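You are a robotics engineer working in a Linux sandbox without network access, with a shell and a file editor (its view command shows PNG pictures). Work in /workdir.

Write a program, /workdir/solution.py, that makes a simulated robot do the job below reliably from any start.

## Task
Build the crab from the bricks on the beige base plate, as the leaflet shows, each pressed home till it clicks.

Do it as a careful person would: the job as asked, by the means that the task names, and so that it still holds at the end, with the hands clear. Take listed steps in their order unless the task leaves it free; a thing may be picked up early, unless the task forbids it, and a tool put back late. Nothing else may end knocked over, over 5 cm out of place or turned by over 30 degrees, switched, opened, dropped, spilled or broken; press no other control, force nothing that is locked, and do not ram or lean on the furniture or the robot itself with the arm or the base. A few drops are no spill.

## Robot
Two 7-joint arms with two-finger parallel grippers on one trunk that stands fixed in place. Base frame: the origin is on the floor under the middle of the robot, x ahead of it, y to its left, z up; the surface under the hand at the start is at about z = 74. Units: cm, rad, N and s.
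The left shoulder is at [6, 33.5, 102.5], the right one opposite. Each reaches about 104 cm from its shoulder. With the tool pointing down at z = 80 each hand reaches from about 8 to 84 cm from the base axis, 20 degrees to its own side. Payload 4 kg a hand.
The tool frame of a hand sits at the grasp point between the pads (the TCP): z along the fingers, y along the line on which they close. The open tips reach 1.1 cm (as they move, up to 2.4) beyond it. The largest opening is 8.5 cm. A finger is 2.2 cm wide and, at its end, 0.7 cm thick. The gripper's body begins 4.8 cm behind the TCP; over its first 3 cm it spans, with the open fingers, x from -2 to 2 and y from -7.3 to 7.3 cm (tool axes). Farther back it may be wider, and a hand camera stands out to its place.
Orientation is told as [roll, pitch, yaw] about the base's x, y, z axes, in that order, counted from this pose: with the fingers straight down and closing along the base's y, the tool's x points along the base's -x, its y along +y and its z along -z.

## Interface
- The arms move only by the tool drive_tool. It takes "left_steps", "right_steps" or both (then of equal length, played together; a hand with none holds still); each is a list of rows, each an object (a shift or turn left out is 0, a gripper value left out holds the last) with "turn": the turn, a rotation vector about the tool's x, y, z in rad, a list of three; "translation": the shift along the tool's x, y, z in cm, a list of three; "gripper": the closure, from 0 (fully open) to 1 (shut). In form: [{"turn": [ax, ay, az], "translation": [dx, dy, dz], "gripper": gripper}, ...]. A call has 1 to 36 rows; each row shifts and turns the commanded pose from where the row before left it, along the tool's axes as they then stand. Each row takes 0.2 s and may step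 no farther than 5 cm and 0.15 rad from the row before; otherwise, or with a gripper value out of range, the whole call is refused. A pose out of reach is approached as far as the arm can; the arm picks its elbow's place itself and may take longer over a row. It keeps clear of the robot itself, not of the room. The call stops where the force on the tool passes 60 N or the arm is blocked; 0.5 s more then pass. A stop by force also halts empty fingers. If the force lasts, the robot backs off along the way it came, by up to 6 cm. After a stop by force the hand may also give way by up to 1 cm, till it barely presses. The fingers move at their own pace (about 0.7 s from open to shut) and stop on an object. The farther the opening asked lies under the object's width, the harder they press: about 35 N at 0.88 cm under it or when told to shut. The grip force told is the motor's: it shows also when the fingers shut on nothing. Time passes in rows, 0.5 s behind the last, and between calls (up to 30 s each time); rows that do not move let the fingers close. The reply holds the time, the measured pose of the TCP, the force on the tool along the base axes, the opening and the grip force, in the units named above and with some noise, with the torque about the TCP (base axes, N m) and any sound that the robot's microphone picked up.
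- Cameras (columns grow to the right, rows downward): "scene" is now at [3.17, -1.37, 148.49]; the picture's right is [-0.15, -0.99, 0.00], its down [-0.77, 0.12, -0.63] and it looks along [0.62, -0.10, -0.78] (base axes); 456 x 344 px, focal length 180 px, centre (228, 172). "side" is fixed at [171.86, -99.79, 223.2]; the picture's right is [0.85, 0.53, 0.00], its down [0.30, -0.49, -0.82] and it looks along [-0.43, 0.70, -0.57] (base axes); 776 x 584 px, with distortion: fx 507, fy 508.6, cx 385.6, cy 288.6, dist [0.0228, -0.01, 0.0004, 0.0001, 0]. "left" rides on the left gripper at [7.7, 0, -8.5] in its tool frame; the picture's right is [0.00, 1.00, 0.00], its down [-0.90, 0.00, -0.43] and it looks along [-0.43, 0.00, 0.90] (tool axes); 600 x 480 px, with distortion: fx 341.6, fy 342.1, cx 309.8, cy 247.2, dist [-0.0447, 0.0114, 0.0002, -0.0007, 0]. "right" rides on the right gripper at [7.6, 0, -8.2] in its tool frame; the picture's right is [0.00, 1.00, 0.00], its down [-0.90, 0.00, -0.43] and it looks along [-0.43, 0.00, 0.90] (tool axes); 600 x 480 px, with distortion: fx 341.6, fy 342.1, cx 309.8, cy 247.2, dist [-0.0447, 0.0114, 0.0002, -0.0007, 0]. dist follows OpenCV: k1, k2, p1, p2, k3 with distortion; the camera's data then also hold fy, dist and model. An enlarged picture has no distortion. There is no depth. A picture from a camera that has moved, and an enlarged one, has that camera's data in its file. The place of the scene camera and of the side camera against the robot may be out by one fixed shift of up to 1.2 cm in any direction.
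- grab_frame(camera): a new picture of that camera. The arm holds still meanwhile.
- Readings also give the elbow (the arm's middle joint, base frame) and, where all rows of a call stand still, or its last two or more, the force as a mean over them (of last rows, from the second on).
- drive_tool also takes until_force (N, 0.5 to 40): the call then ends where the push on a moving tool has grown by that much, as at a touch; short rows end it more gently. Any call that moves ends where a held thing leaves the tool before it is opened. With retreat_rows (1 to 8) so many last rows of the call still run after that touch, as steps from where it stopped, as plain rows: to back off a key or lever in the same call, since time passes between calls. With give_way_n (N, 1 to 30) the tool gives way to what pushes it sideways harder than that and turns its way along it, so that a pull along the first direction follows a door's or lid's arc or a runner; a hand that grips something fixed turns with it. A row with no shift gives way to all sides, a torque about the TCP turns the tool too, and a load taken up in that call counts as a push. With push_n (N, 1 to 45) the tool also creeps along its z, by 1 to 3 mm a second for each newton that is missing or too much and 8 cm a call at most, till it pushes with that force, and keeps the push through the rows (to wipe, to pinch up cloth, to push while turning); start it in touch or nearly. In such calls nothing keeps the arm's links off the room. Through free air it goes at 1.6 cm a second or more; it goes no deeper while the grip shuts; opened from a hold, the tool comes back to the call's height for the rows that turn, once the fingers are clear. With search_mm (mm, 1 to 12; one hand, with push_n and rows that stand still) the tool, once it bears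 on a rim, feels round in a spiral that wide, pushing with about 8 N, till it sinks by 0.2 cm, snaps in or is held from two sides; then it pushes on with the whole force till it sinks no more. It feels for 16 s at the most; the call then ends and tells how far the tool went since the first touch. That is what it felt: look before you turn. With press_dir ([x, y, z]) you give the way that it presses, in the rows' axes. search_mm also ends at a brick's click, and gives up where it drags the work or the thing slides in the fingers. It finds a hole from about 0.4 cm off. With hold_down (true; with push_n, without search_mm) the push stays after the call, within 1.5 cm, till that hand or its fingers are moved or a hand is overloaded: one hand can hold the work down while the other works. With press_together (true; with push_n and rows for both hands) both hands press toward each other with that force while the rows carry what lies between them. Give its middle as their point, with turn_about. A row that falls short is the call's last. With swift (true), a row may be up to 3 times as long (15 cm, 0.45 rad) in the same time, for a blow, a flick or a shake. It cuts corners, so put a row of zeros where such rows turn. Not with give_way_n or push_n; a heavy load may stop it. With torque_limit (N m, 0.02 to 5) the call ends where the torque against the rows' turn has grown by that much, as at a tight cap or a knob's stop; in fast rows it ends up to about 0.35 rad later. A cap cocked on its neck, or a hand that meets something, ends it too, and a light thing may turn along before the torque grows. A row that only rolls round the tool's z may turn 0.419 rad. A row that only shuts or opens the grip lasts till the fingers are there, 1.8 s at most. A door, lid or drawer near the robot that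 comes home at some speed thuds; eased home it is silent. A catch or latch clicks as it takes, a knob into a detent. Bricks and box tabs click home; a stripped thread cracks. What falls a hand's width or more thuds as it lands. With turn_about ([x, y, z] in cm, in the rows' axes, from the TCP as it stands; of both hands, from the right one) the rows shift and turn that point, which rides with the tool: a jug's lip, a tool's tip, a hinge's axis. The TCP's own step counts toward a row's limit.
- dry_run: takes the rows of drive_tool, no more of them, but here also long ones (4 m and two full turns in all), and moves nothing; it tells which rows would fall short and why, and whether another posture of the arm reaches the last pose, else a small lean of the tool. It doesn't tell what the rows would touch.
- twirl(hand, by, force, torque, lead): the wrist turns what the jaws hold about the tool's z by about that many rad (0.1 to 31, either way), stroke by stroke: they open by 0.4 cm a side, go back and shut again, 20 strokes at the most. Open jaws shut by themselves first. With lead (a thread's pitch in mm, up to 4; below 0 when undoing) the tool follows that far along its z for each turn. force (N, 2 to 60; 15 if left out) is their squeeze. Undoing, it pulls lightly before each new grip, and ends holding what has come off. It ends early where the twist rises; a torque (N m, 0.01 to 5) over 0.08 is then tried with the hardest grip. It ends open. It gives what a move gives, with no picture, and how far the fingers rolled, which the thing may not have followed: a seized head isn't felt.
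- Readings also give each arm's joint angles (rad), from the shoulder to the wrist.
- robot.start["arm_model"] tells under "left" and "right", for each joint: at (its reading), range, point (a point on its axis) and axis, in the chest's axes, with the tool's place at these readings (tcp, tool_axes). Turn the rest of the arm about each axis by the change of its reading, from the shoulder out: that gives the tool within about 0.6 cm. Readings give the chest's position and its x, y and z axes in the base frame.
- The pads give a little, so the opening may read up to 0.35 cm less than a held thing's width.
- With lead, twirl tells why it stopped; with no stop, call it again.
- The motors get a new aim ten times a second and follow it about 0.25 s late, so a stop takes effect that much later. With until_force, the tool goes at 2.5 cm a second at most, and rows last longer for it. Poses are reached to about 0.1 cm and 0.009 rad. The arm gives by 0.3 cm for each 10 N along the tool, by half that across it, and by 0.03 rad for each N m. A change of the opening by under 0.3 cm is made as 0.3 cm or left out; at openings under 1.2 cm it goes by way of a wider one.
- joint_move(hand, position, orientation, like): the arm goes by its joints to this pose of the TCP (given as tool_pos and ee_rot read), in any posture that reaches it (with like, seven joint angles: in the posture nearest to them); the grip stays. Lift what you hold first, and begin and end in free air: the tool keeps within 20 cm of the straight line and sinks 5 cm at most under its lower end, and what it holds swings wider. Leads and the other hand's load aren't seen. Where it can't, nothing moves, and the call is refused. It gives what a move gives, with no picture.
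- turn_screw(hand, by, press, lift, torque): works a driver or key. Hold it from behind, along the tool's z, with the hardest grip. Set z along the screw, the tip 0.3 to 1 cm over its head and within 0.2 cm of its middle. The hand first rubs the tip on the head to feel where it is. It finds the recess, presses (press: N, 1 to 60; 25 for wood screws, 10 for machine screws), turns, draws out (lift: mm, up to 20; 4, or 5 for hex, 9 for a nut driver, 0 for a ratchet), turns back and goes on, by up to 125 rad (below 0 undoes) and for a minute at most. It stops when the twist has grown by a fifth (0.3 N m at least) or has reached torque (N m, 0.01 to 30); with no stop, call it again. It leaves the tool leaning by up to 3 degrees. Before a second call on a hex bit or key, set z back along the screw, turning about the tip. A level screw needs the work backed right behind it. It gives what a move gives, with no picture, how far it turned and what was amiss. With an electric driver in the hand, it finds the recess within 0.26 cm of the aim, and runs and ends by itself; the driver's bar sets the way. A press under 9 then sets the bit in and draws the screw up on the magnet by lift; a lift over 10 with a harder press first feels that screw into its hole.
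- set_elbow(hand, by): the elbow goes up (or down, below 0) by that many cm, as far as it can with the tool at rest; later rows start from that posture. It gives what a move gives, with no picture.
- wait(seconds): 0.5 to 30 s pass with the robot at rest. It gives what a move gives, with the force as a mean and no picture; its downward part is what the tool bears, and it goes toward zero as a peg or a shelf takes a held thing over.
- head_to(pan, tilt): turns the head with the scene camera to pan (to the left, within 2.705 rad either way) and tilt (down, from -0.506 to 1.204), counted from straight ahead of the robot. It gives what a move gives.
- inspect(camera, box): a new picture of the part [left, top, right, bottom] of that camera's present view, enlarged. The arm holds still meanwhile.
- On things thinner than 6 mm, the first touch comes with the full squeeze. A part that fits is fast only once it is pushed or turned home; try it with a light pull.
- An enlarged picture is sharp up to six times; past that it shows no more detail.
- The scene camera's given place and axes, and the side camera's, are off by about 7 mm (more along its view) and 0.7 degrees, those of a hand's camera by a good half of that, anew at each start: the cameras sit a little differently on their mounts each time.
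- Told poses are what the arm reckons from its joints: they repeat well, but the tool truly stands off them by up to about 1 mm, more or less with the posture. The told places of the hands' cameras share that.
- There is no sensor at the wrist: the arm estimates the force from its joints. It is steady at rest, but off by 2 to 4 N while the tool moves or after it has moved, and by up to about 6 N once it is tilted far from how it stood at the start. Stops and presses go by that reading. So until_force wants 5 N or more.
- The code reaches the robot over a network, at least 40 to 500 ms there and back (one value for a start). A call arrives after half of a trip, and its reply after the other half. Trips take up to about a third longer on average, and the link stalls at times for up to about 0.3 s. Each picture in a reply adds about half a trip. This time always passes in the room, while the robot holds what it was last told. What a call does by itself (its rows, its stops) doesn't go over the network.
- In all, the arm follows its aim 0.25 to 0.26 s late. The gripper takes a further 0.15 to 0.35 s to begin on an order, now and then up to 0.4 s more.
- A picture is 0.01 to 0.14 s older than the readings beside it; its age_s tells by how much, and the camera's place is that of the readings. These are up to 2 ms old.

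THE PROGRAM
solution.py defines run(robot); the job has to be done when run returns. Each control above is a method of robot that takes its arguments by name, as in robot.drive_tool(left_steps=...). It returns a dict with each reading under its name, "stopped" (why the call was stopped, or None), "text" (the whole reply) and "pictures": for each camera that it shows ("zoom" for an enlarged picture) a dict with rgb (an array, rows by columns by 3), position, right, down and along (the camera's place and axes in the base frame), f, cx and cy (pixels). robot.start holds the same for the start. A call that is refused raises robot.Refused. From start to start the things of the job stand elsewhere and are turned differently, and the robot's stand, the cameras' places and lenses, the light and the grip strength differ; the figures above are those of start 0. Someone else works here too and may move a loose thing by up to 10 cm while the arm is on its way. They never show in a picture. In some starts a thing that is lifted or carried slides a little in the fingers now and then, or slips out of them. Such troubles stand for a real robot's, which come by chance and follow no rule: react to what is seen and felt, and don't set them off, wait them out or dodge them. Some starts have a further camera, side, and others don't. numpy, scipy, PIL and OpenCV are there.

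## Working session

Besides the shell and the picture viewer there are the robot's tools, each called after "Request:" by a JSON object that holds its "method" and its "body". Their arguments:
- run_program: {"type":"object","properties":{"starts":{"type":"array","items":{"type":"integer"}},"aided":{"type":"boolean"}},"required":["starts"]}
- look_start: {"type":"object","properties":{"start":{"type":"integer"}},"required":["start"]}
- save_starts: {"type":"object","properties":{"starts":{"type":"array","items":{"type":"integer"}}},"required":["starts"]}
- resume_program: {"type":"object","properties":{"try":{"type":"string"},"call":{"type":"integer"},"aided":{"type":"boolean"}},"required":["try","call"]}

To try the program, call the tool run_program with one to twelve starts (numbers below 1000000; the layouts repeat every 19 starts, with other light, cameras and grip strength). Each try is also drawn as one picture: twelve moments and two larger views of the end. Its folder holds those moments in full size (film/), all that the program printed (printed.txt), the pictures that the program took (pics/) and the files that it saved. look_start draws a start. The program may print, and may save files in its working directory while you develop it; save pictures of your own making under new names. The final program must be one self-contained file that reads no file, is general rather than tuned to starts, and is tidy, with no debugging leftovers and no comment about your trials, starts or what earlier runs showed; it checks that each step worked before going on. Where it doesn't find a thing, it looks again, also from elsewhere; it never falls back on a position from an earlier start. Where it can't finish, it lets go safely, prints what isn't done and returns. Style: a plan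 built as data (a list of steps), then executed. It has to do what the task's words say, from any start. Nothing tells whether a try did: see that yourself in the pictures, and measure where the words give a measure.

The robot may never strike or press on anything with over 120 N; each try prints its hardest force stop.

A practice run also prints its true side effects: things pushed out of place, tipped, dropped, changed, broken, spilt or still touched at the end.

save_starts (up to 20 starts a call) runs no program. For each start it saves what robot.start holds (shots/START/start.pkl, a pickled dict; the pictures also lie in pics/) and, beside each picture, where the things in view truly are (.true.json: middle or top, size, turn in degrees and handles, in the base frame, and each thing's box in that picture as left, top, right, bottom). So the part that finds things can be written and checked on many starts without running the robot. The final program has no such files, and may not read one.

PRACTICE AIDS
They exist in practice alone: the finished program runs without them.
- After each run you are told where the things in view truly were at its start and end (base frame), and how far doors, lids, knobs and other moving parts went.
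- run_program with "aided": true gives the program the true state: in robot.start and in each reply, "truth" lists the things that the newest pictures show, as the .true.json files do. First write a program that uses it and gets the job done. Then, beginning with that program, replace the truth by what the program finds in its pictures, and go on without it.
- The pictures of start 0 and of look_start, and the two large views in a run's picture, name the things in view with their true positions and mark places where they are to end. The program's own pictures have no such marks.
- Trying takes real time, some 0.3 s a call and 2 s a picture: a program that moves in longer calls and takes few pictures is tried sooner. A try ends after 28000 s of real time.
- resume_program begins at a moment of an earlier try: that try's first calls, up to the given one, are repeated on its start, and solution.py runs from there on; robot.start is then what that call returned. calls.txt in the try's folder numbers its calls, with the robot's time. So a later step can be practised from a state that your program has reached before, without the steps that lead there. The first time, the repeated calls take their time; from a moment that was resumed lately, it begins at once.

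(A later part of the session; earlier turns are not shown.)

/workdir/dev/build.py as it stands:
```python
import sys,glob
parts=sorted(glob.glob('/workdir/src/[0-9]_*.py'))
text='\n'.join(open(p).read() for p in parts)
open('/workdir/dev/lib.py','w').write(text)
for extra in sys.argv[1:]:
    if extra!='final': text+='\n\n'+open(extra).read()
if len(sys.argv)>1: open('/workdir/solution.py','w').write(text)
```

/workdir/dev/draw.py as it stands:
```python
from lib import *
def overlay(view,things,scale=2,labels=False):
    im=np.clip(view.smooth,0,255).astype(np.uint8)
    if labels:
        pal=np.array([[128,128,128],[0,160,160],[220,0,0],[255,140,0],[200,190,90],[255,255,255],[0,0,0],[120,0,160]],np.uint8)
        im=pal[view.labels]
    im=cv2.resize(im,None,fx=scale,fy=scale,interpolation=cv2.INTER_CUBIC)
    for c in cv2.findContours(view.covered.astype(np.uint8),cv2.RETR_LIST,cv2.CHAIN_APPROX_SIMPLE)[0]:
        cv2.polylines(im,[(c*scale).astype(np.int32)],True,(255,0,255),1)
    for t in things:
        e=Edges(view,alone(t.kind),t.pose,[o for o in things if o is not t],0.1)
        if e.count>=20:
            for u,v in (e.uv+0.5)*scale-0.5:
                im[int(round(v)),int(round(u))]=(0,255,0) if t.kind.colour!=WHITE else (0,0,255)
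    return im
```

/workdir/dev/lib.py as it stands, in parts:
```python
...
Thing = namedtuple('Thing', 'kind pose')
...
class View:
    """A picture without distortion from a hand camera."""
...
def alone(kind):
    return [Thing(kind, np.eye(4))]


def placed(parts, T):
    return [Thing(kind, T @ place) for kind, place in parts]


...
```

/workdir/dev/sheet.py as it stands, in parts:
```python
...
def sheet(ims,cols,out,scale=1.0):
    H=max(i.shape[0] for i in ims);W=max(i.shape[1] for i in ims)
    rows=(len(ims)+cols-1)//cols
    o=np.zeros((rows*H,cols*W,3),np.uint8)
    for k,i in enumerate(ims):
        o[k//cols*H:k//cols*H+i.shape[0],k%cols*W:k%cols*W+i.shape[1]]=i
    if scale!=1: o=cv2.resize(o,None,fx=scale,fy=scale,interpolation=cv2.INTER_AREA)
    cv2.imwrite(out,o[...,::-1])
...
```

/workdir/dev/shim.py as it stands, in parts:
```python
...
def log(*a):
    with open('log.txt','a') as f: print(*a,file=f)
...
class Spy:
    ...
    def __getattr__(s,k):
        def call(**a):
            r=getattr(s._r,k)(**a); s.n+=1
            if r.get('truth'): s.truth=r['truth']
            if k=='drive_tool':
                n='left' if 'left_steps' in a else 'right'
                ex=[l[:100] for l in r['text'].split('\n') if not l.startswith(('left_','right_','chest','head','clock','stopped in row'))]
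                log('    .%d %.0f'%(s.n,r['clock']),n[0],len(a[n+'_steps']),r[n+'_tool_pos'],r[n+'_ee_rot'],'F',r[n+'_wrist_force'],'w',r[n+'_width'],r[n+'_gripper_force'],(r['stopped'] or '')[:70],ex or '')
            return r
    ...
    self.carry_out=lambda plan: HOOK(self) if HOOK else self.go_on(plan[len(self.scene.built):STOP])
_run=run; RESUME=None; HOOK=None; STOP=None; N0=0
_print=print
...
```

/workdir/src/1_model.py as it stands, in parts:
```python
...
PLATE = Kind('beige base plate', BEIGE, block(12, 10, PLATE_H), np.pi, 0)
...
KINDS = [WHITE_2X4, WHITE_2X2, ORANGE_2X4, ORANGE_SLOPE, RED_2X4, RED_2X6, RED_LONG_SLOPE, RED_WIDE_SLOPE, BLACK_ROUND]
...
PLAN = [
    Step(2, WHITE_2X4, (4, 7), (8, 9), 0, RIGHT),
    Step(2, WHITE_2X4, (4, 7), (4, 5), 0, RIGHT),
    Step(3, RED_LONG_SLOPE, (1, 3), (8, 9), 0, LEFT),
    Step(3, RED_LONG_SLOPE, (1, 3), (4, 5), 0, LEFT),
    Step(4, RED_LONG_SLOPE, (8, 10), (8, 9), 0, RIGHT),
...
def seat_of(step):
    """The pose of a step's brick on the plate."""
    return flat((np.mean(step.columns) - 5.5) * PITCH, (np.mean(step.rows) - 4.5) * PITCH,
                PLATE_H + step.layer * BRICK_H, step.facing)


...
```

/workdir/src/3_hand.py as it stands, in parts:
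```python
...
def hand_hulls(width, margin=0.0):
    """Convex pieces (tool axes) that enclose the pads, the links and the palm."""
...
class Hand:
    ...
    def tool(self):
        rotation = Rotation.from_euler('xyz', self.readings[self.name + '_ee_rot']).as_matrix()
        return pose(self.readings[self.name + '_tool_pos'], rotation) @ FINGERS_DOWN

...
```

Request:
{"method": "run_program", "body": {"starts": [6]}}

```text
start 6: the program ran to its end; ended at 3 s after 5 calls; force stops 0; side effects: none; picture: runs/012_start6/film.png
truly, at the start (base frame, cm): beige base plate middle [65.8, -11.0, 74.5], turned -88.0 degrees; white two-by-four brick middle [71.2, 27.8, 75.2], turned 85.0 degrees; white two-by-four brick middle [71.7, 11.1, 75.2], turned -91.0 degrees; red two-by-three sloped brick middle [58.9, -38.6, 75.2], turned -101.0 degrees; red two-by-three sloped brick middle [78.0, 18.7, 75.2], turned -94.0 degrees; red two-by-three sloped brick middle [78.4, -26.3, 75.2], turned 104.0 degrees; red two-by-three sloped brick middle [65.2, -38.9, 75.2], turned -76.0 degrees; orange two-by-four brick middle [84.6, 10.0, 75.2], turned -57.0 degrees; orange two-by-four brick middle [57.3, 6.2, 75.2], turned 61.0 degrees; orange two-by-two sloped brick middle [59.6, -28.0, 75.2], turned 64.0 degrees; orange two-by-two sloped brick middle [71.1, 19.7, 75.2], turned -98.0 degrees; red two-by-six brick middle [72.0, -31.1, 75.2], turned -91.0 degrees; red two-by-six brick middle [66.5, -28.0, 75.2], turned -94.0 degrees; red two-by-six brick middle [64.9, 14.6, 75.2], turned -75.0 degrees; red two-by-four brick middle [86.7, 20.2, 75.2], turned 107.0 degrees; red two-by-four sloped brick middle [63.8, 29.2, 75.2], turned 4.0 degrees
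truly, at the end (base frame, cm): beige base plate middle [65.8, -11.0, 74.5], turned -88.0 degrees; white two-by-four brick middle [71.2, 27.8, 75.2], turned 85.0 degrees; white two-by-four brick middle [71.7, 11.1, 75.2], turned -91.0 degrees; red two-by-three sloped brick middle [58.9, -38.6, 75.2], turned -101.0 degrees; red two-by-three sloped brick middle [78.0, 18.7, 75.2], turned -94.0 degrees; red two-by-three sloped brick middle [78.4, -26.3, 75.2], turned 104.0 degrees; red two-by-three sloped brick middle [65.2, -38.9, 75.2], turned -76.0 degrees; orange two-by-four brick middle [84.6, 10.0, 75.2], turned -57.0 degrees; orange two-by-four brick middle [57.3, 6.2, 75.2], turned 61.0 degrees; orange two-by-two sloped brick middle [59.6, -28.0, 75.2], turned 64.0 degrees; orange two-by-two sloped brick middle [71.1, 19.7, 75.2], turned -98.0 degrees; red two-by-six brick middle [72.0, -31.1, 75.2], turned -91.0 degrees; red two-by-six brick middle [66.5, -28.0, 75.2], turned -94.0 degrees; red two-by-six brick middle [64.9, 14.6, 75.2], turned -75.0 degrees; red two-by-four brick middle [86.7, 20.2, 75.2], turned 107.0 degrees; red two-by-four sloped brick middle [63.8, 29.2, 75.2], turned 4.0 degrees
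```

```bash
cd /workdir; cat > dev/L <<'E'
#!/bin/bash
cat $(ls -d /workdir/runs/* | tail -1)/log.txt
E
chmod +x dev/L; dev/L | tail -30
```

```text
> survey 0 #2 2s
    .3 2 l 6 [49.93, 36.06, 93.98] [0.002, 0.002, 0.388] F [-0.3, 0.2, -1.5] w 8.52 0.0  ["left joints allow a turn about the tool's z of: [1.396, -6.283]"]
    .4 3 r 3 [55.99, -19.98, 97.95] [0.0, 0.002, -0.136] F [-1.0, -2.3, 0.5] w 8.52 0.1  ["right joints allow a turn about the tool's z of: [6.283, -1.047]"]
Traceback (most recent call last):
  File "solution.py", line 1371, in run
    try: _run(SPY)
         ~~~~^^^^^
  File "solution.py", line 1256, in run
    job.carry_out(PLAN)
    ~~~~~~~~~~~~~^^^^^^
  File "solution.py", line 1235, in carry_out
    self.get_ready()
    ~~~~~~~~~~~~~~^^
  File "solution.py", line 885, in get_ready
    self.survey(shift)
    ~~~~~~~~~~~^^^^^^^
  File "solution.py", line 1296, in g
    r=f(self,*a,**k)
  File "solution.py", line 879, in survey
    self.look(hand)
    ~~~~~~~~~^^^^^^
  File "solution.py", line 870, in look
    view = hand.look()
  File "solution.py", line 1320, in look_
    with open('views.txt','a') as f: print(repr((SPY.n,self.name,self.width,self.table,self.mount.round(5).tolist(),self.correction.round(5).tolist(),len(JOB.scene.built),None if JOB.scene.work is None else JOB.scene.work.round(5).tolist(),None if JOB.held is None else (JOB.held[0].name,JOB.held[1].round(5).tolist()))),file=f)
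                                                                                                                                                          ^^^
NameError: name 'JOB' is not defined. Did you mean: 'Job'?

end #5 4s real, cpu 1
```

```bash
cd /workdir; sed -i 's/^_run=run; RESUME/Job.__init__=init_\n_run=run; RESUME/' dev/shim.py
sed -i "s/'stopped in row'))\]/'stopped in row','left j','right j'))]/" dev/shim.py
python dev/build.py dev/shim.py; python -m pyflakes solution.py 2>/dev/null | head
```

```text
(no output)
```

Request:
{"method": "run_program", "body": {"starts": [6]}}

```text
start 6: the program ran to its end; ended at 334 s after 210 calls; force stops 0; side effects: none; picture: runs/013_start6/film.png
truly, at the start (base frame, cm): beige base plate middle [65.8, -11.0, 74.5], turned -88.0 degrees; white two-by-four brick middle [71.2, 27.8, 75.2], turned 85.0 degrees; white two-by-four brick middle [71.7, 11.1, 75.2], turned -91.0 degrees; red two-by-three sloped brick middle [58.9, -38.6, 75.2], turned -101.0 degrees; red two-by-three sloped brick middle [78.0, 18.7, 75.2], turned -94.0 degrees; red two-by-three sloped brick middle [78.4, -26.3, 75.2], turned 104.0 degrees; red two-by-three sloped brick middle [65.2, -38.9, 75.2], turned -76.0 degrees; orange two-by-four brick middle [84.6, 10.0, 75.2], turned -57.0 degrees; orange two-by-four brick middle [57.3, 6.2, 75.2], turned 61.0 degrees; orange two-by-two sloped brick middle [59.6, -28.0, 75.2], turned 64.0 degrees; orange two-by-two sloped brick middle [71.1, 19.7, 75.2], turned -98.0 degrees; red two-by-six brick middle [72.0, -31.1, 75.2], turned -91.0 degrees; red two-by-six brick middle [66.5, -28.0, 75.2], turned -94.0 degrees; red two-by-six brick middle [64.9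, 14.6, 75.2], turned -75.0 degrees; red two-by-four brick middle [86.7, 20.2, 75.2], turned 107.0 degrees; red two-by-four sloped brick middle [63.8, 29.2, 75.2], turned 4.0 degrees
truly, at the end (base frame, cm): beige base plate middle [61.6, -10.7, 74.5], turned -93.0 degrees; white two-by-four brick middle [68.0, -11.0, 75.8], turned 87.0 degrees; white two-by-four brick middle [61.6, -10.7, 75.8], turned -93.0 degrees; red two-by-three sloped brick middle [68.3, -5.4, 75.8], turned 87.0 degrees; red two-by-three sloped brick middle [78.0, 18.7, 75.2], turned -94.0 degrees; red two-by-three sloped brick middle [78.4, -26.3, 75.2], turned 104.0 degrees; red two-by-three sloped brick middle [61.9, -17.0, 76.2], turned 161.0 degrees; orange two-by-four brick middle [84.6, 10.0, 75.2], turned -57.0 degrees; orange two-by-four brick middle [63.7, 3.8, 75.2], turned 60.0 degrees; orange two-by-two sloped brick middle [59.6, -28.0, 75.2], turned 64.0 degrees; orange two-by-two sloped brick middle [71.1, 19.7, 75.2], turned -98.0 degrees; red two-by-six brick middle [72.0, -31.1, 75.2], turned -91.0 degrees; red two-by-six brick middle [66.5, -28.0, 75.2], turned -94.0 degrees; red two-by-six brick middle [64.9, 14.6, 75.2], turned -75.0 degrees; red two-by-four brick middle [86.7, 20.2, 75.2], turned 107.0 degrees; red two-by-four sloped brick middle [63.8, 29.2, 75.2], turned 4.0 degrees
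step 3: the move was stopped: stopped in row 21 (right hand): the held thing left the tool; the commanded pose is now the measured one
not finished: holding
```

```bash
cd /workdir; dev/L | cut -c1-210 | head -150
```

```text
> survey 0 #2 2s
    .3 2 l 6 [49.93, 36.06, 93.98] [0.002, 0.002, 0.388] F [-0.3, 0.2, -1.5] w 8.52 0.0  
    .4 3 r 3 [55.99, -19.98, 97.95] [0.0, 0.002, -0.136] F [-1.0, -2.3, 0.5] w 8.52 0.1  
  saw #5 5 of 4 plate (65.30 -11.53 74.00 y-88.4 t0.5)
    .6 7 r 6 [72.03, -27.98, 98.03] [0.078, -0.185, -0.321] F [-1.2, -1.2, 0.4] w 8.52 0.1  
  saw #7 5 of 8 
    .8 11 r 7 [70.01, -7.96, 98.02] [0.121, -0.274, -0.04] F [-1.3, -1.7, 0.3] w 8.52 0.2  
  saw #9 6 of 12 plate (65.34 -11.55 73.91 y-88.4 t0.4)
    .10 15 r 10 [50.04, -36.03, 94.05] [0.002, 0.002, -0.471] F [-0.9, 0.2, 0.6] w 8.52 0.0  
    .11 17 l 6 [56.0, 19.92, 97.98] [0.002, 0.003, 0.14] F [-0.8, 0.7, -1.5] w 8.52 0.0  
  saw #12 11 of 20 plate (65.50 -10.97 73.81 y-88.3 t0.4)
    .13 21 l 6 [71.98, 28.02, 97.94] [-0.075, -0.178, 0.323] F [0.4, 0.6, -2.6] w 8.52 0.1  
  saw #14 6 of 20 
    .15 24 l 7 [69.96, 7.96, 97.96] [-0.119, -0.276, 0.038] F [0.0, -0.4, -1.5] w 8.52 0.1  
  saw #16 6 of 20 plate (65.60 -10.92 73.59 y-88.4 t0.4)
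> tune left #16 35s
    .17 28 l 9 [61.43, 22.52, 78.94] [0.001, 0.001, 0.206] F [-0.2, -0.1, 0.0] w 1.0 0.1  
    .18 32 l 24 [61.46, 22.52, 76.4] [0.001, 0.001, 0.206] F [-1.7, -0.8, -0.6] w 1.0 0.0 stopped in row 13 (left hand): the force on the tool changed by as muc 
    .19 33 l 6 [71.14, 20.16, 89.01] [-0.002, 0.0, 0.263] F [-0.7, 0.9, 0.5] w 8.48 0.0  
  saw #20 8 of 20 
    .21 39 l 17 [64.42, 21.97, 89.0] [-0.002, 0.002, 2.367] F [-0.1, 0.7, -2.1] w 8.48 0.1  
  saw #22 6 of 20 
    .23 44 l 17 [66.27, 15.28, 89.02] [0.002, -0.002, -1.812] F [-1.1, 2.4, 0.8] w 8.48 0.0  
  saw #24 7 of 20 plate (65.57 -10.50 73.77 y-88.4 t0.6)
  calibration [-0.0214  0.4712 -0.225   0.005   0.0047  0.0021] table 74.02521872684528
  saw #25 7 of 20 
> tune right #25 60s
    .26 50 l 8 [49.99, 36.04, 93.94] [-0.001, -0.002, -1.466] F [-2.6, -0.3, -2.1] w 8.48 0.0  
    .27 52 r 9 [54.0, -12.44, 79.03] [0.003, -0.002, 0.014] F [-2.0, -1.0, -0.9] w 1.0 0.1  
    .28 55 r 25 [54.0, -12.48, 76.36] [0.003, 0.0, 0.012] F [0.2, -0.7, 2.2] w 1.0 0.0 stopped in row 13 (right hand): the force on the tool changed by as mu 
    .29 57 r 7 [68.59, -11.27, 88.99] [0.0, 0.0, -0.131] F [-1.7, -0.3, -0.4] w 8.52 0.1  
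  saw #30 1 of 20 plate (65.34 -11.49 74.02 y-88.4 t0.4)
    .31 62 r 17 [62.17, -13.95, 89.01] [-0.002, -0.003, -2.23] F [0.3, 0.0, -0.8] w 8.52 0.2  
  saw #32 2 of 20 plate (65.37 -10.27 74.04 y-88.4 t0.3)
    .33 68 r 17 [63.14, -7.08, 88.96] [-0.003, -0.002, 1.953] F [-0.5, -2.9, 0.3] w 8.52 0.1  
  saw #34 2 of 18 plate (66.43 -10.89 74.05 y-88.4 t0.1)
  calibration None table 73.98521872684528
    .35 76 r 32 [68.57, -11.33, 93.94] [-0.002, 0.003, -0.129] F [-1.3, -1.5, -0.1] w 8.52 0.2  
  saw #36 4 of 18 plate (65.31 -11.49 74.08 y-88.3 t0.4)
    .37 81 r 17 [62.12, -13.89, 94.01] [0.002, 0.002, -2.232] F [-1.3, 0.6, -0.2] w 8.52 0.1  
  saw #38 4 of 18 plate (65.36 -10.22 74.07 y-88.4 t0.4)
    .39 87 r 17 [63.1, -7.03, 93.97] [-0.002, 0.002, 1.95] F [-0.2, -0.2, -0.1] w 8.52 0.1  
  saw #40 3 of 18 plate (66.47 -10.91 74.07 y-88.4 t0.1)
  calibration [ 0.6257  0.1737  0.1849 -0.0026  0.0015  0.0009] table 73.98521872684528
  saw #41 4 of 18 plate (65.72 -10.88 73.98 y-88.4 t0.1)
== state 41 built 0
> drag_plate (60.72 -10.88 73.98 y-88.4 t0.1) #41 106s
> look_at_work #41 106s
    .42 91 r 3 [64.75, -7.97, 87.98] [0.002, 0.002, 1.883] F [-1.8, -0.7, -1.3] w 8.52 0.1  
  saw #43 2 of 18 plate (65.71 -10.87 73.98 y-88.4 t0.0)
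< look_at_work view#43
    .44 100 r 34 [65.68, -10.82, 78.02] [0.002, 0.0, 0.025] F [1.0, -0.8, 1.2] w 0.92 0.0  
    .45 101 r 7 [65.73, -10.81, 77.4] [0.002, 0.0, 0.023] F [-1.1, -0.7, 0.4] w 0.92 0.1 stopped in row 6 (right hand): the force on the tool changed by as muc 
    .46 104 r 11 [60.95, -10.66, 77.4] [0.004, -0.007, 0.023] F [2.0, -0.2, 9.4] w 0.92 0.1  
    .47 105 r 1 [60.76, -10.84, 79.79] [0.002, -0.002, 0.023] F [-1.5, -1.1, -1.2] w 0.92 0.0  
> look_at_work #47 120s
    .48 106 r 4 [68.54, -10.96, 87.28] [-0.002, 0.005, -0.002] F [-1.4, -0.5, 0.4] w 0.92 0.1  
  saw #49 1 of 18 plate (60.90 -10.88 73.94 y-92.7 t0.1)
< look_at_work view#49
> take step2[0] #49 123s
> set_aside orange 2x4 brick(57.28 6.37 74.00 y60.7 t0.1) [] #49 123s
> pick right orange 2x4 brick(57.28 6.37 74.00 y60.7 t0.1) grip(57.28 6.36 76.98 y60.7 t0.1)w3.16 #49 123s
> look_closely right orange 2x4 brick(57.28 6.37 74.00 y60.7 t0.1) grip(57.28 6.36 76.98 y60.7 t0.1)w3.16 #49 123s
    .50 111 r 16 [57.01, 6.2, 85.24] [-0.005, -0.007, -2.077] F [-1.3, -0.9, 0.0] w 5.47 0.0  
  saw #51 2 of 18 
< look_closely [orange 2x4 brick(57.27 6.31 73.98 y60.6 t0.0),grip(57.27 6.31 76.96 y60.6 t0.0)w3.16]
    .52 114 r 4 [56.98, 6.11, 78.47] [-0.005, -0.007, -2.075] F [-0.9, 1.0, 0.4] w 4.49 0.1  
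    .53 115 r 2 [57.22, 6.36, 79.02] [-0.005, -0.007, -2.084] F [-0.3, -1.4, 0.5] w 4.49 0.1  
    .54 116 r 2 [57.2, 6.22, 79.14] [0.004, -0.002, -2.084] F [0.8, -0.8, -0.1] w 4.52 0.1  
    .55 117 r 2 [57.3, 6.34, 79.18] [0.0, 0.002, -2.089] F [1.0, -0.9, -0.6] w 4.52 0.1  
    .56 118 r 5 [57.31, 6.35, 76.91] [0.0, 0.002, -2.089] F [-2.0, 0.6, 1.2] w 4.49 0.1  
    .57 119 r 2 [57.34, 6.36, 76.94] [0.0, 0.002, -2.089] F [-2.0, 0.6, 1.2] w 4.49 0.1  
    .58 120 r 2 [57.22, 6.23, 76.96] [0.0, 0.002, -2.08] F [-1.0, -0.4, 1.5] w 4.52 0.1  
    .59 121 r 2 [57.22, 6.38, 76.96] [0.0, 0.002, -2.08] F [-0.2, -0.6, 0.8] w 4.52 0.1  
    .60 122 r 2 [57.29, 6.3, 77.01] [-0.004, -0.005, -2.087] F [-0.5, 0.0, 0.8] w 4.52 0.0  
    .61 124 r 1 [57.29, 6.3, 77.0] [-0.004, -0.005, -2.087] F [-0.5, 0.1, 0.9] w 3.16 25.5  
> put_down right [place for handing over(53.50 5.00 73.99 y0.0 t0.0)] #61 138s
    .62 125 r 5 [63.7, 3.87, 77.34] [-0.009, -0.016, -2.094] F [-2.0, -0.7, 0.0] w 3.16 26.1  
    .63 127 r 4 [63.67, 3.92, 77.06] [-0.007, -0.012, -2.094] F [-0.6, -1.2, 1.9] w 3.16 26.3 stopped in row 4 (right hand): the force on the tool changed by as muc 
    .64 128 r 1 [63.71, 3.81, 77.06] [-0.007, -0.012, -2.093] F [-0.9, -0.6, -0.4] w 4.44 0.1  
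    .65 129 r 1 [63.74, 3.85, 80.06] [-0.007, -0.012, -2.093] F [-1.6, -0.5, 0.7] w 4.44 0.1  
> pick left white 2x4 brick(71.36 27.88 73.90 y85.3 t0.0) grip(71.36 27.87 76.88 y85.3 t0.0)w3.16 #65 143s
> look_closely left white 2x4 brick(71.36 27.88 73.90 y85.3 t0.0) grip(71.36 27.87 76.88 y85.3 t0.0)w3.16 #65 143s
    .66 132 r 13 [50.13, -36.18, 94.02] [-0.002, 0.002, -2.723] F [-0.4, 0.2, -0.5] w 4.44 0.1  
    .67 134 l 8 [71.27, 27.81, 85.75] [-0.005, 0.002, -1.651] F [0.1, 0.2, -0.6] w 5.47 0.0  
  saw #68 4 of 18 
< look_closely [white 2x4 brick(71.15 28.05 74.06 y85.4 t0.0),grip(71.15 28.05 77.04 y85.4 t0.0)w3.16]
    .69 137 l 4 [71.05, 27.93, 79.12] [-0.004, 0.0, -1.651] F [-2.3, -0.3, 0.7] w 4.49 0.0  
    .70 138 l 2 [71.18, 28.04, 79.21] [-0.004, 0.0, -1.651] F [-2.0, 1.1, -1.1] w 4.49 0.0  
    .71 139 l 5 [71.2, 28.08, 77.02] [-0.005, 0.0, -1.651] F [-0.6, 0.2, -1.1] w 4.49 0.1  
    .72 140 l 2 [71.19, 28.06, 77.07] [0.005, 0.0, -1.651] F [-0.2, 0.3, -1.4] w 4.49 0.2  
    .73 141 l 2 [71.09, 28.08, 77.04] [0.005, 0.0, -1.651] F [-1.0, 0.3, -0.3] w 4.49 0.1  
    .74 142 l 2 [71.2, 28.02, 76.95] [-0.004, 0.0, -1.651] F [-1.0, 0.7, -0.9] w 4.49 0.0  
    .75 143 l 2 [71.18, 28.04, 77.08] [-0.004, 0.0, -1.651] F [-1.0, 1.3, -1.8] w 4.49 0.2  
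    .76 144 l 1 [71.14, 28.04, 77.18] [-0.004, 0.0, -1.651] F [-1.2, 1.9, 2.5] w 3.16 25.4  
> put_down left step=step2[0] #76 158s
    .77 147 l 10 [54.94, 9.97, 78.14] [-0.007, -0.004, -2.096] F [-0.6, -1.0, -0.3] w 3.16 25.7  
    .78 149 l 7 [54.91, 9.99, 77.19] [-0.007, -0.004, -2.096] F [0.7, -1.8, -1.0] w 3.16 25.9 stopped in row 6 (left hand): the force on the tool changed by as much 
    .79 150 l 1 [54.91, 10.0, 77.19] [-0.007, -0.004, -2.096] F [0.9, -1.9, -1.3] w 4.44 0.0  
    .80 151 l 1 [54.94, 9.97, 80.24] [-0.005, -0.003, -2.096] F [-1.5, 0.4, -0.5] w 4.44 0.0  
> pick right white 2x4 brick(54.90 9.99 74.03 y59.9 t0.0) grip(54.90 9.99 77.01 y59.9 t0.0)w3.16 False #80 164s
> look_closely right white 2x4 brick(54.90 9.99 74.03 y59.9 t0.0) grip(54.90 9.99 77.01 y59.9 t0.0)w3.16 #80 164s
    .81 154 l 9 [49.98, 35.97, 94.0] [0.003, 0.004, -1.59] F [0.7, -0.4, -0.4] w 4.44 0.1  
    .82 157 r 13 [54.89, 9.88, 86.05] [-0.002, -0.004, -2.093] F [-1.0, -0.1, 0.9] w 5.44 0.0  
  saw #83 3 of 18 
< look_closely [white 2x4 brick(54.81 9.90 73.99 y59.8 t0.0),grip(54.81 9.90 76.97 y59.8 t0.0)w3.16]
    .84 159 r 4 [54.78, 9.77, 79.22] [-0.002, -0.002, -2.094] F [-0.4, 0.6, -0.1] w 4.44 0.0  
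    .85 160 r 2 [54.89, 9.89, 79.25] [-0.002, -0.002, -2.094] F [-2.0, -0.4, 0.6] w 4.44 0.0  
    .86 161 r 2 [54.77, 9.85, 79.11] [0.007, 0.002, -2.103] F [0.0, -0.1, 0.7] w 4.44 0.1  
    .87 162 r 5 [54.79, 9.92, 76.96] [0.007, 0.002, -2.103] F [-0.8, -0.4, 0.9] w 4.44 0.0  
    .88 163 r 2 [54.8, 9.92, 76.98] [-0.002, -0.002, -2.094] F [-0.6, 0.4, 0.3] w 4.44 0.1  
    .89 165 r 1 [54.8, 9.92, 76.98] [-0.002, -0.002, -2.094] F [-0.7, 0.5, 0.4] w 3.16 25.5  
> set_on_seat step2[0] #89 176s
    .90 167 r 10 [67.34, -11.22, 79.09] [-0.003, -0.003, -1.614] F [-0.1, -0.4, 0.5] w 3.16 25.4  
> sight step2[0] 0 #90 179s
  fit white 2x4 brick (67.38 -11.24 76.06 y-92.7 t0.4) d [ 0.067 -0.098 -0.03   0.001  0.003  0.001] o0.74 e126
  fit beige base plate (60.96 -10.92 73.95 y-92.7 t0.2) d [ 0.058 -0.038 -0.033 -0.001  0.004 -0.001] o0.84 e858
  fit beige base plate (60.96 -10.92 73.95 y-92.7 t0.3) d [ 0. -0. -0. -0.  0. -0.] o0.84 e857
< sight (67.28 -11.11 77.59 y87.4 t0.3)
    .92 169 r 2 [67.34, -11.23, 79.09] [-0.003, -0.003, -1.614] F [0.0, -0.4, 0.6] w 3.16 25.5  
    .93 170 r 2 [67.3, -11.11, 78.34] [-0.003, -0.003, -1.614] F [-1.2, -0.8, 2.6] w 3.16 26.0  
> sight step2[0] 0.20 #93 183s
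  fit white 2x4 brick (67.35 -11.14 75.33 y-92.6 t0.5) d [-0.001 -0.001  0.    -0.001  0.001  0.001] o0.75 e129
  fit beige base plate (60.96 -10.91 73.97 y-92.7 t0.2) d [-0.004  0.013  0.02   0.    -0.    -0.   ] o0.85 e841
< sight (67.27 -11.10 77.61 y87.4 t0.2)
    .95 171 r 2 [67.31, -11.11, 78.39] [-0.003, -0.003, -1.614] F [-1.1, -0.7, 2.7] w 3.16 25.8  
    .96 172 r 2 [67.3, -11.11, 78.38] [-0.003, -0.003, -1.614] F [-1.2, -0.8, 2.7] w 3.16 25.0  
    .97 173 r 2 [67.23, -11.1, 78.3] [-0.003, -0.003, -1.614] F [-0.9, 0.3, 0.3] w 3.16 25.8  
    .98 174 r 2 [67.23, -11.11, 78.31] [-0.004, 0.005, -1.623] F [-0.3, 0.0, -1.3] w 3.16 25.6  
    .99 175 r 2 [67.33, -11.11, 78.3] [-0.003, -0.003, -1.615] F [-0.8, -1.3, -1.4] w 3.16 25.8  
    .100 176 r 4 [67.38, -11.11, 78.02] [-0.003, -0.003, -1.615] F [-1.5, -1.0, 1.8] w 3.16 26.1 stopped in row 4 (right hand): the force on the tool changed by as muc 
    .101 177 r 4 [67.24, -11.16, 77.93] [0.0, -0.003, -1.614] F [0.4, 0.9, 4.7] w 3.16 25.7  
    .102 179 r 4 [67.23, -11.16, 77.92] [0.003, -0.002, -1.615] F [-0.7, 0.4, 11.3] w 3.16 26.1  
    .103 180 r 3 [67.22, -11.16, 77.92] [0.007, -0.002, -1.614] F [-0.3, 0.2, 13.8] w 3.16 25.7  
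    .104 181 r 3 [67.33, -11.15, 77.9] [-0.003, -0.004, -1.615] F [-1.3, -0.5, 1.8] w 3.16 25.8  
    .105 182 r 1 [67.33, -11.15, 77.89] [-0.003, -0.004, -1.615] F [-0.8, -0.5, 1.0] w 4.05 0.1  
    .106 183 r 1 [67.35, -11.11, 80.54] [-0.002, -0.002, -1.615] F [-1.7, -0.7, -0.1] w 4.05 0.0  
> press_home step2[0] #106 201s
    .107 185 r 4 [67.36, -11.24, 80.29] [-0.002, -0.004, -1.615] F [-1.7, 0.2, 0.1] w 0.92 0.0  
    .108 186 r 6 [67.31, -11.21, 79.63] [-0.002, -0.004, -1.615] F [-0.8, -1.3, 0.8] w 0.92 0.0 stopped in row 5 (right hand): the force on the tool changed by as muc 
    .109 188 r 4 [67.27, -11.21, 79.63] [0.002, -0.002, -1.614] F [-0.6, -0.6, 5.4] w 0.92 0.1  
    .110 189 r 4 [67.28, -11.22, 79.63] [0.002, 0.002, -1.62] F [-1.2, -0.5, 10.9] w 0.92 0.2  
    .111 190 r 4 [67.23, -11.26, 79.62] [0.007, 0.005, -1.62] F [-0.6, -0.1, 16.9] w 0.92 0.1  
    .112 192 r 4 [67.24, -11.24, 79.61] [0.006, 0.0, -1.616] F [-1.3, 0.4, 21.5] w 0.92 0.1  
    .113 193 r 4 [67.21, -11.24, 79.31] [0.006, 0.0, -1.615] F [0.3, 1.1, 22.8] w 0.95 0.8  ['heard: click']
    .114 195 r 5 [67.24, -11.25, 79.32] [-0.002, 0.0, -1.615] F [-1.4, 0.2, 1.7] w 0.92 0.0  
    .115 195 r 1 [67.25, -11.29, 81.27] [-0.004, 0.0, -1.615] F [-2.5, 0.3, -1.4] w 0.92 0.1  
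== state 115 built 1
> take step2[1] #115 217s
> pick left white 2x4 brick(71.58 11.33 74.02 y88.8 t0.0) grip(71.58 11.33 76.46 y-1.2 t0.0)w6.36 #115 217s
```

```bash
cd /workdir; dev/L | cut -c1-170 | sed -n '151,400p' | grep -v '^> look_closely' | awk '/set_on_seat/{p=1} /== state/{p=0} p||!/^    \./' | tail -105
```

```text
  saw #118 3 of 17 
< look_closely [white 2x4 brick(71.60 11.32 74.04 y88.8 t0.1),grip(71.61 11.32 76.47 y-1.2 t0.1)w6.36]
> put_down left step=step2[1] #123 231s
> pick right white 2x4 brick(57.12 8.09 74.03 y90.0 t0.0) grip(57.12 8.09 77.01 y-90.0 t0.0)w3.16 False #127 239s
  saw #130 3 of 17 
< look_closely [white 2x4 brick(57.14 8.10 74.02 y89.9 t0.0),grip(57.14 8.10 77.00 y-90.1 t0.0)w3.16]
> set_on_seat step2[1] #134 253s
    .135 231 r 7 [60.9, -10.83, 80.91] [-0.002, -0.003, 1.522] F [-1.5, 0.4, 0.3] w 3.16 25.6  
> sight step2[1] 0 #135 256s
  fit white 2x4 brick (60.84 -10.81 77.86 y-93.0 t0.4) d [-0.099 -0.046 -0.047  0.001 -0.    -0.008] o0.67 e121
  fit beige base plate (60.89 -10.88 73.95 y-92.6 t0.1) d [-0.07   0.025 -0.031  0.001 -0.001  0.002] o0.83 e1074
  fit beige base plate (60.89 -10.88 73.95 y-92.6 t0.1) d [-0.  0.  0.  0. -0. -0.] o0.83 e1072
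< sight (60.99 -10.82 77.61 y-92.4 t0.3)
    .137 232 r 2 [60.89, -10.74, 80.91] [-0.001, -0.003, 1.531] F [-1.1, -0.5, 0.7] w 3.16 25.8  
    .138 234 r 6 [60.9, -10.77, 78.27] [-0.009, -0.002, 1.531] F [-0.8, 0.9, 2.3] w 3.16 25.7  
    .139 235 r 2 [61.02, -10.8, 78.36] [0.0, -0.002, 1.531] F [-0.6, 0.0, 0.2] w 3.16 25.4  
> sight step2[1] 0.20 #139 262s
  fit white 2x4 brick (60.96 -10.79 75.34 y-92.6 t0.4) d [ 0.002  0.005 -0.007 -0.    -0.    -0.001] o0.75 e135
  fit beige base plate (60.91 -10.88 73.95 y-92.6 t0.1) d [ 0.021  0.    -0.006 -0.     0.001 -0.   ] o0.83 e1058
< sight (61.01 -10.83 77.61 y-92.4 t0.2)
    .141 236 r 2 [61.02, -10.8, 78.4] [0.0, -0.002, 1.531] F [-0.5, 0.0, 0.2] w 3.16 25.7  
    .142 237 r 2 [60.98, -10.81, 78.31] [-0.009, 0.007, 1.531] F [-0.7, -0.4, -0.4] w 3.16 25.9  
    .143 238 r 2 [61.0, -10.86, 78.32] [0.0, 0.007, 1.522] F [-1.2, -0.5, 0.0] w 3.16 25.7  
    .144 239 r 2 [60.99, -10.79, 78.33] [0.0, -0.002, 1.531] F [-0.8, 0.0, 0.8] w 3.16 25.7  
    .145 240 r 2 [60.99, -10.79, 78.35] [-0.009, -0.002, 1.531] F [-0.5, 0.2, 0.4] w 3.16 26.1  
    .146 241 r 4 [61.01, -10.81, 78.05] [-0.009, -0.002, 1.531] F [-1.4, -1.3, 2.9] w 3.16 25.6 stopped in row 4 (right hand): the force on the tool changed by as muc 
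    .147 243 r 4 [61.01, -10.8, 78.05] [-0.011, 0.0, 1.531] F [-1.3, -0.6, 8.0] w 3.16 25.6  
    .148 244 r 4 [60.99, -10.8, 78.05] [-0.014, -0.002, 1.531] F [-1.2, -0.7, 14.5] w 3.16 25.5  
    .149 245 r 2 [61.0, -10.81, 78.03] [-0.009, -0.002, 1.531] F [-0.8, 1.4, 1.7] w 3.16 26.6  
    .150 246 r 1 [61.0, -10.81, 78.03] [-0.009, -0.002, 1.531] F [-0.8, 1.3, 1.8] w 4.05 0.1  
    .151 247 r 1 [61.05, -10.8, 80.76] [-0.01, -0.004, 1.531] F [-1.7, -1.4, -0.3] w 4.05 0.1  
> press_home step2[1] #151 281s
    .152 248 r 4 [60.86, -10.88, 80.31] [-0.002, 0.007, 1.522] F [0.2, 1.2, 0.5] w 0.92 0.0  
    .153 250 r 7 [60.91, -10.9, 79.72] [0.0, 0.007, 1.522] F [-1.9, -0.9, 2.2] w 0.92 0.0 stopped in row 5 (right hand): the force on the tool changed by as muc 
    .154 251 r 4 [60.89, -10.92, 79.7] [-0.002, 0.0, 1.522] F [-1.5, 1.2, 7.5] w 0.92 0.0  
    .155 253 r 4 [60.86, -10.92, 79.68] [-0.009, 0.0, 1.522] F [-0.1, 1.4, 12.4] w 0.92 0.1  
    .156 254 r 4 [60.86, -10.9, 79.65] [-0.009, 0.002, 1.524] F [-0.6, -0.3, 17.9] w 0.92 0.1  
    .157 256 r 4 [60.82, -10.92, 79.36] [-0.011, 0.0, 1.524] F [1.5, 0.5, 20.2] w 0.92 0.1  ['heard: click']
    .158 257 r 4 [60.96, -10.9, 79.39] [-0.002, 0.0, 1.524] F [-0.1, -1.1, 2.0] w 0.92 0.2  
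    .159 258 r 1 [60.9, -10.88, 81.26] [0.0, 0.002, 1.524] F [-1.4, 0.7, -0.7] w 0.92 0.1  
== state 159 built 2
> take step3[2] #159 296s
> pick right red 2x3 sloped brick(58.42 -39.15 74.02 y-99.7 t0.1) grip(58.52 -38.55 77.00 y80.3 t0.1)w3.16 False #159 296s
  saw #161 4 of 16 
< look_closely [red 2x3 sloped brick(58.86 -38.44 74.04 y-100.8 t0.1),grip(58.97 -37.85 77.02 y79.2 t0.1)w3.16]
> set_on_seat step3[2] #170 311s
    .171 280 r 24 [67.43, -6.12, 80.97] [-0.002, -0.002, 1.522] F [-0.4, -2.2, -0.9] w 3.16 26.3  
> sight step3[2] 0 #171 319s
  fit red 2x3 sloped brick (67.48 -5.41 77.99 y87.4 t0.3) d [-0.069  0.094  0.031 -0.001  0.002 -0.003] o0.34 e-6
  fit beige base plate (60.95 -10.80 73.96 y-92.5 t0.2) d [ 0.039  0.078 -0.023  0.001 -0.003  0.002] o0.78 e990
  fit beige base plate (60.95 -10.80 73.96 y-92.5 t0.2) d [ 0.  0.  0.  0. -0.  0.] o0.78 e990
< sight (67.57 -6.14 77.62 y-92.7 t0.4)
    .173 281 r 2 [67.55, -5.87, 81.03] [-0.01, -0.002, 1.531] F [-1.2, -1.0, 0.4] w 3.16 25.7  
    .174 283 r 6 [67.54, -5.89, 78.28] [-0.009, -0.002, 1.531] F [-1.6, -0.4, 1.5] w 3.16 25.9  
    .175 284 r 2 [67.54, -6.0, 78.41] [-0.009, -0.002, 1.522] F [-1.6, -0.4, -0.1] w 3.16 25.6  
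> sight step3[2] 0.20 #175 325s
  fit red 2x3 sloped brick (67.55 -5.23 75.41 y86.9 t1.7) d [-0.064  0.046  0.025  0.025 -0.003 -0.01 ] o0.41 e16
  fit beige base plate (60.95 -10.80 73.95 y-92.5 t0.2) d [-0.001  0.008 -0.014 -0.001 -0.     0.   ] o0.77 e788
< sight (67.65 -6.10 77.59 y-92.1 t1.5)
    .177 285 r 2 [67.67, -6.07, 78.28] [0.0, 0.016, 1.53] F [-1.4, -0.5, -1.4] w 3.16 25.9  
    .178 286 r 2 [67.68, -6.07, 78.36] [0.0, 0.024, 1.532] F [-1.2, -0.6, -0.1] w 3.16 26.2  
    .179 287 r 2 [67.67, -6.15, 78.26] [-0.009, 0.024, 1.54] F [-0.9, -0.5, -0.5] w 3.16 25.4  
    .180 288 r 2 [67.56, -6.04, 78.31] [-0.008, 0.033, 1.531] F [0.2, -0.5, -1.2] w 3.16 26.0  
    .181 289 r 2 [67.69, -6.07, 78.31] [0.0, 0.025, 1.531] F [-0.4, 0.4, 0.9] w 3.16 26.1  
    .182 290 r 4 [67.73, -6.05, 78.15] [0.0, 0.025, 1.532] F [-0.4, -0.4, 1.8] w 3.16 25.9 stopped in row 4 (right hand): the force on the tool changed by as muc 
    .183 292 r 4 [67.61, -6.19, 78.05] [0.0, 0.023, 1.532] F [-1.6, -0.6, 5.7] w 3.16 26.0  
    .184 293 r 4 [67.6, -6.2, 78.02] [-0.005, 0.019, 1.533] F [-2.9, -1.3, 11.4] w 3.16 25.7  
    .185 294 r 4 [67.59, -6.2, 78.0] [-0.009, 0.019, 1.532] F [-2.0, -0.6, 14.7] w 3.16 25.9  
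    .186 295 r 3 [67.59, -6.17, 77.97] [-0.005, 0.026, 1.534] F [-0.2, 0.7, 15.3] w 3.16 25.7  
    .187 297 r 3 [67.69, -6.09, 77.98] [0.002, 0.026, 1.534] F [-1.4, 0.6, 1.0] w 3.16 25.7  
    .188 298 r 1 [67.69, -6.1, 77.97] [0.002, 0.026, 1.534] F [-1.1, 0.9, 0.2] w 4.05 0.0  
    .189 298 r 1 [67.67, -6.13, 80.56] [0.002, 0.028, 1.534] F [-0.5, -0.9, -0.6] w 4.05 0.2  
> press_home step3[2] #189 349s
    .190 300 r 4 [67.46, -6.66, 80.32] [0.0, 0.0, 1.534] F [-0.2, 0.8, -0.6] w 0.92 0.0  
    .191 301 r 2 [67.46, -6.57, 80.35] [-0.008, 0.0, 1.526] F [0.1, -0.3, -0.2] w 0.92 0.0  
    .192 302 r 7 [67.57, -6.53, 79.67] [-0.008, 0.0, 1.526] F [-2.1, 0.5, 2.3] w 0.92 0.1 stopped in row 5 (right hand): the force on the tool changed by as muc 
    .193 304 r 4 [67.47, -6.59, 79.66] [-0.012, -0.002, 1.525] F [0.0, 0.6, 4.4] w 0.92 0.1  
    .194 305 r 4 [67.43, -6.67, 79.56] [-0.014, -0.002, 1.524] F [0.5, -1.4, 9.7] w 0.92 0.0  
    .195 307 r 4 [67.43, -6.71, 79.5] [-0.017, -0.006, 1.526] F [-0.6, -1.9, 15.0] w 0.92 0.0  
    .196 308 r 4 [67.43, -6.7, 79.49] [-0.017, -0.002, 1.526] F [-0.9, -2.7, 19.7] w 0.92 0.6  
    .197 309 r 4 [67.43, -6.66, 79.39] [-0.016, -0.002, 1.526] F [1.7, -1.0, 23.5] w 0.95 1.4  
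    .198 311 r 4 [67.45, -6.67, 79.36] [-0.01, -0.003, 1.526] F [1.2, -0.2, 29.1] w 1.0 2.1  
    .199 312 r 4 [67.43, -6.67, 79.36] [-0.016, -0.007, 1.525] F [1.3, 0.0, 33.4] w 1.04 2.8  
    .200 314 r 4 [67.23, -6.64, 79.28] [-0.012, 0.005, 1.529] F [-1.7, 0.5, 39.1] w 1.16 2.0  
    .201 315 r 4 [67.1, -6.66, 79.27] [-0.007, -0.002, 1.531] F [-2.4, -0.4, 0.3] w 1.04 0.1 stopped in row 2 (right hand): the held thing left the tool; the comma ['hear
    .202 316 r 1 [67.52, -6.44, 79.32] [-0.009, -0.002, 1.524] F [-2.4, -1.1, 1.4] w 1.0 0.0  
    .203 317 r 1 [67.54, -6.54, 81.14] [-0.007, -0.002, 1.522] F [-1.2, 1.2, -1.3] w 1.0 0.0  
== state 203 built 3
> take step3[3] #203 378s
> pick right red 2x3 sloped brick(65.18 -38.83 73.99 y-75.4 t0.1) grip(65.03 -38.24 76.97 y104.6 t0.1)w3.16 False #203 378s
  saw #205 3 of 15 
< look_closely [red 2x3 sloped brick(65.17 -38.80 74.01 y-76.1 t0.1),grip(65.02 -38.22 76.99 y103.9 t0.1)w3.16]
> set_on_seat step3[3] #209 392s
    .210 334 r 27 [62.01, -13.49, 80.97] [-0.002, -0.002, 2.345] F [-1.2, -1.3, 0.1] w 0.0 20.8 stopped in row 21 (right hand): the held thing left the tool; the comm 
!! step 3: the move was stopped: stopped in row 21 (right hand): the held thing left the tool; the commanded pose is now the measured one
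!! not finished: holding
end #210 398s real, cpu 36
```

View /workdir/runs/013_start6/film.png

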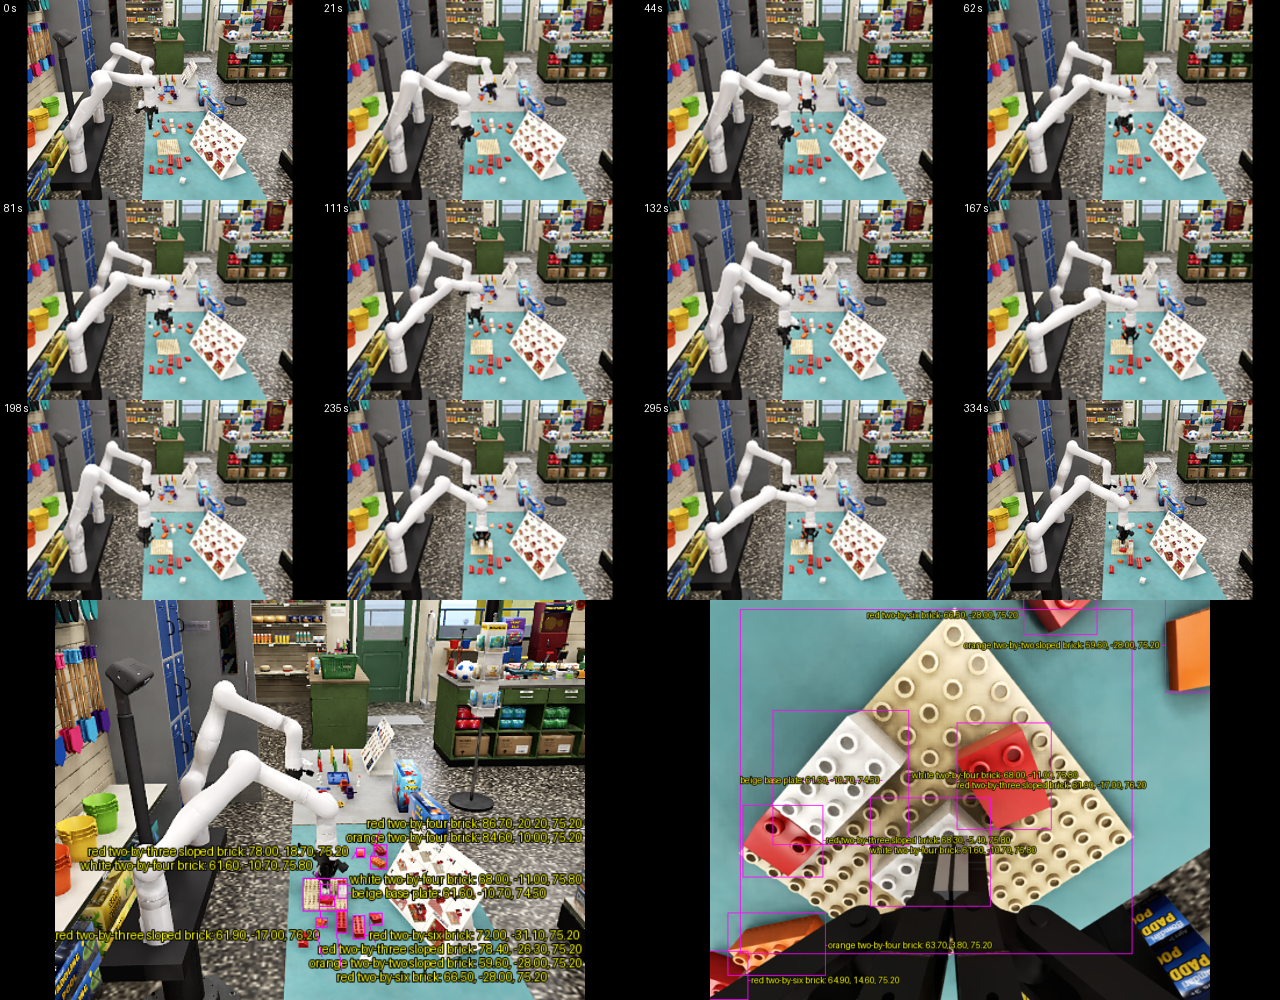

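```bash
cd /workdir; cat > dev/views.py <<'E'
import sys,json,glob; sys.path.insert(0,'/workdir/dev')
from draw import *; from sheet import sheet
ALLK={k.name:k for k in KINDS}
def load(run):
    out={}
    for line in open(run+'/views.txt'):
        n,name,width,table,mount,corr,built,work,held=eval(line)
        out[n]=dict(n=n,name=name,width=width,table=table,mount=np.array(mount),corr=np.array(corr),built=built,work=None if work is None else np.array(work),held=held and Thing(ALLK[held[0]],np.array(held[1])),run=run)
    return out
def view_of(d):
    f=glob.glob('%s/pics/*%03d_zoom.json'%(d['run'],d['n'])); f=[x for x in f if int(x.split('/')[-1].split('_')[0])==d['n']][0]
    p=json.load(open(f)); p['rgb']=cv2.imread(f[:-4]+'png')[...,::-1]
    v=View(p,d['mount'],d['corr'],hand_hulls(d['width'],0.12 if np.any(d['corr']!=np.eye(4)) else 0.6)); v.rgb=p['rgb']
    return v
def parts_of(d): return alone(PLATE)+[Thing(s.kind,seat_of(s)) for s in PLAN[:d['built']]]
if __name__=='__main__':
    D=load(sys.argv[1]); ims=[]
    for n in map(int,sys.argv[2:]):
        d=D[n]; v=view_of(d); th=[]
        if d['work'] is not None: th+=placed(parts_of(d),d['work'])
        if d['held']: th.append(Thing(d['held'].kind,v.tool@d['held'].pose))
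        ims.append(overlay(v,th,1) if len(sys.argv)>6 else cv2.resize(overlay(v,th,2),None,fx=.75,fy=.75,interpolation=cv2.INTER_AREA))
    sheet(ims,2 if len(ims)<5 else 3,'/workdir/dev/a.png')
E
ls runs/013_start6/pics | tail -8; cat runs/013_start6/pics/172_zoom.json; grep '\.201 ' runs/013_start6/log.txt | cut -c150-; python dev/views.py runs/013_start6 172 176
```

```text
193_zoom.json
193_zoom.png
205_zoom.json
205_zoom.png
209_zoom.json
209_zoom.png
240_zoom.json
240_zoom.png
ool; the comma ['heard: click']cat: runs/013_start6/pics/172_zoom.json: No such file or directory
Traceback (most recent call last):
  File "/workdir/dev/views.py", line 19, in <module>
    d=D[n]; v=view_of(d); th=[]
              ~~~~~~~^^^
  File "/workdir/dev/views.py", line 11, in view_of
    f=glob.glob('%s/pics/*%03d_zoom.json'%(d['run'],d['n'])); f=[x for x in f if int(x.split('/')[-1].split('_')[0])==d['n']][0]
                                                                ~~~~~~~~~~~~~~~~~~~~~~~~~~~~~~~~~~~~~~~~~~~~~~~~~~~~~~~~~~~~~^^^
IndexError: list index out of range
```

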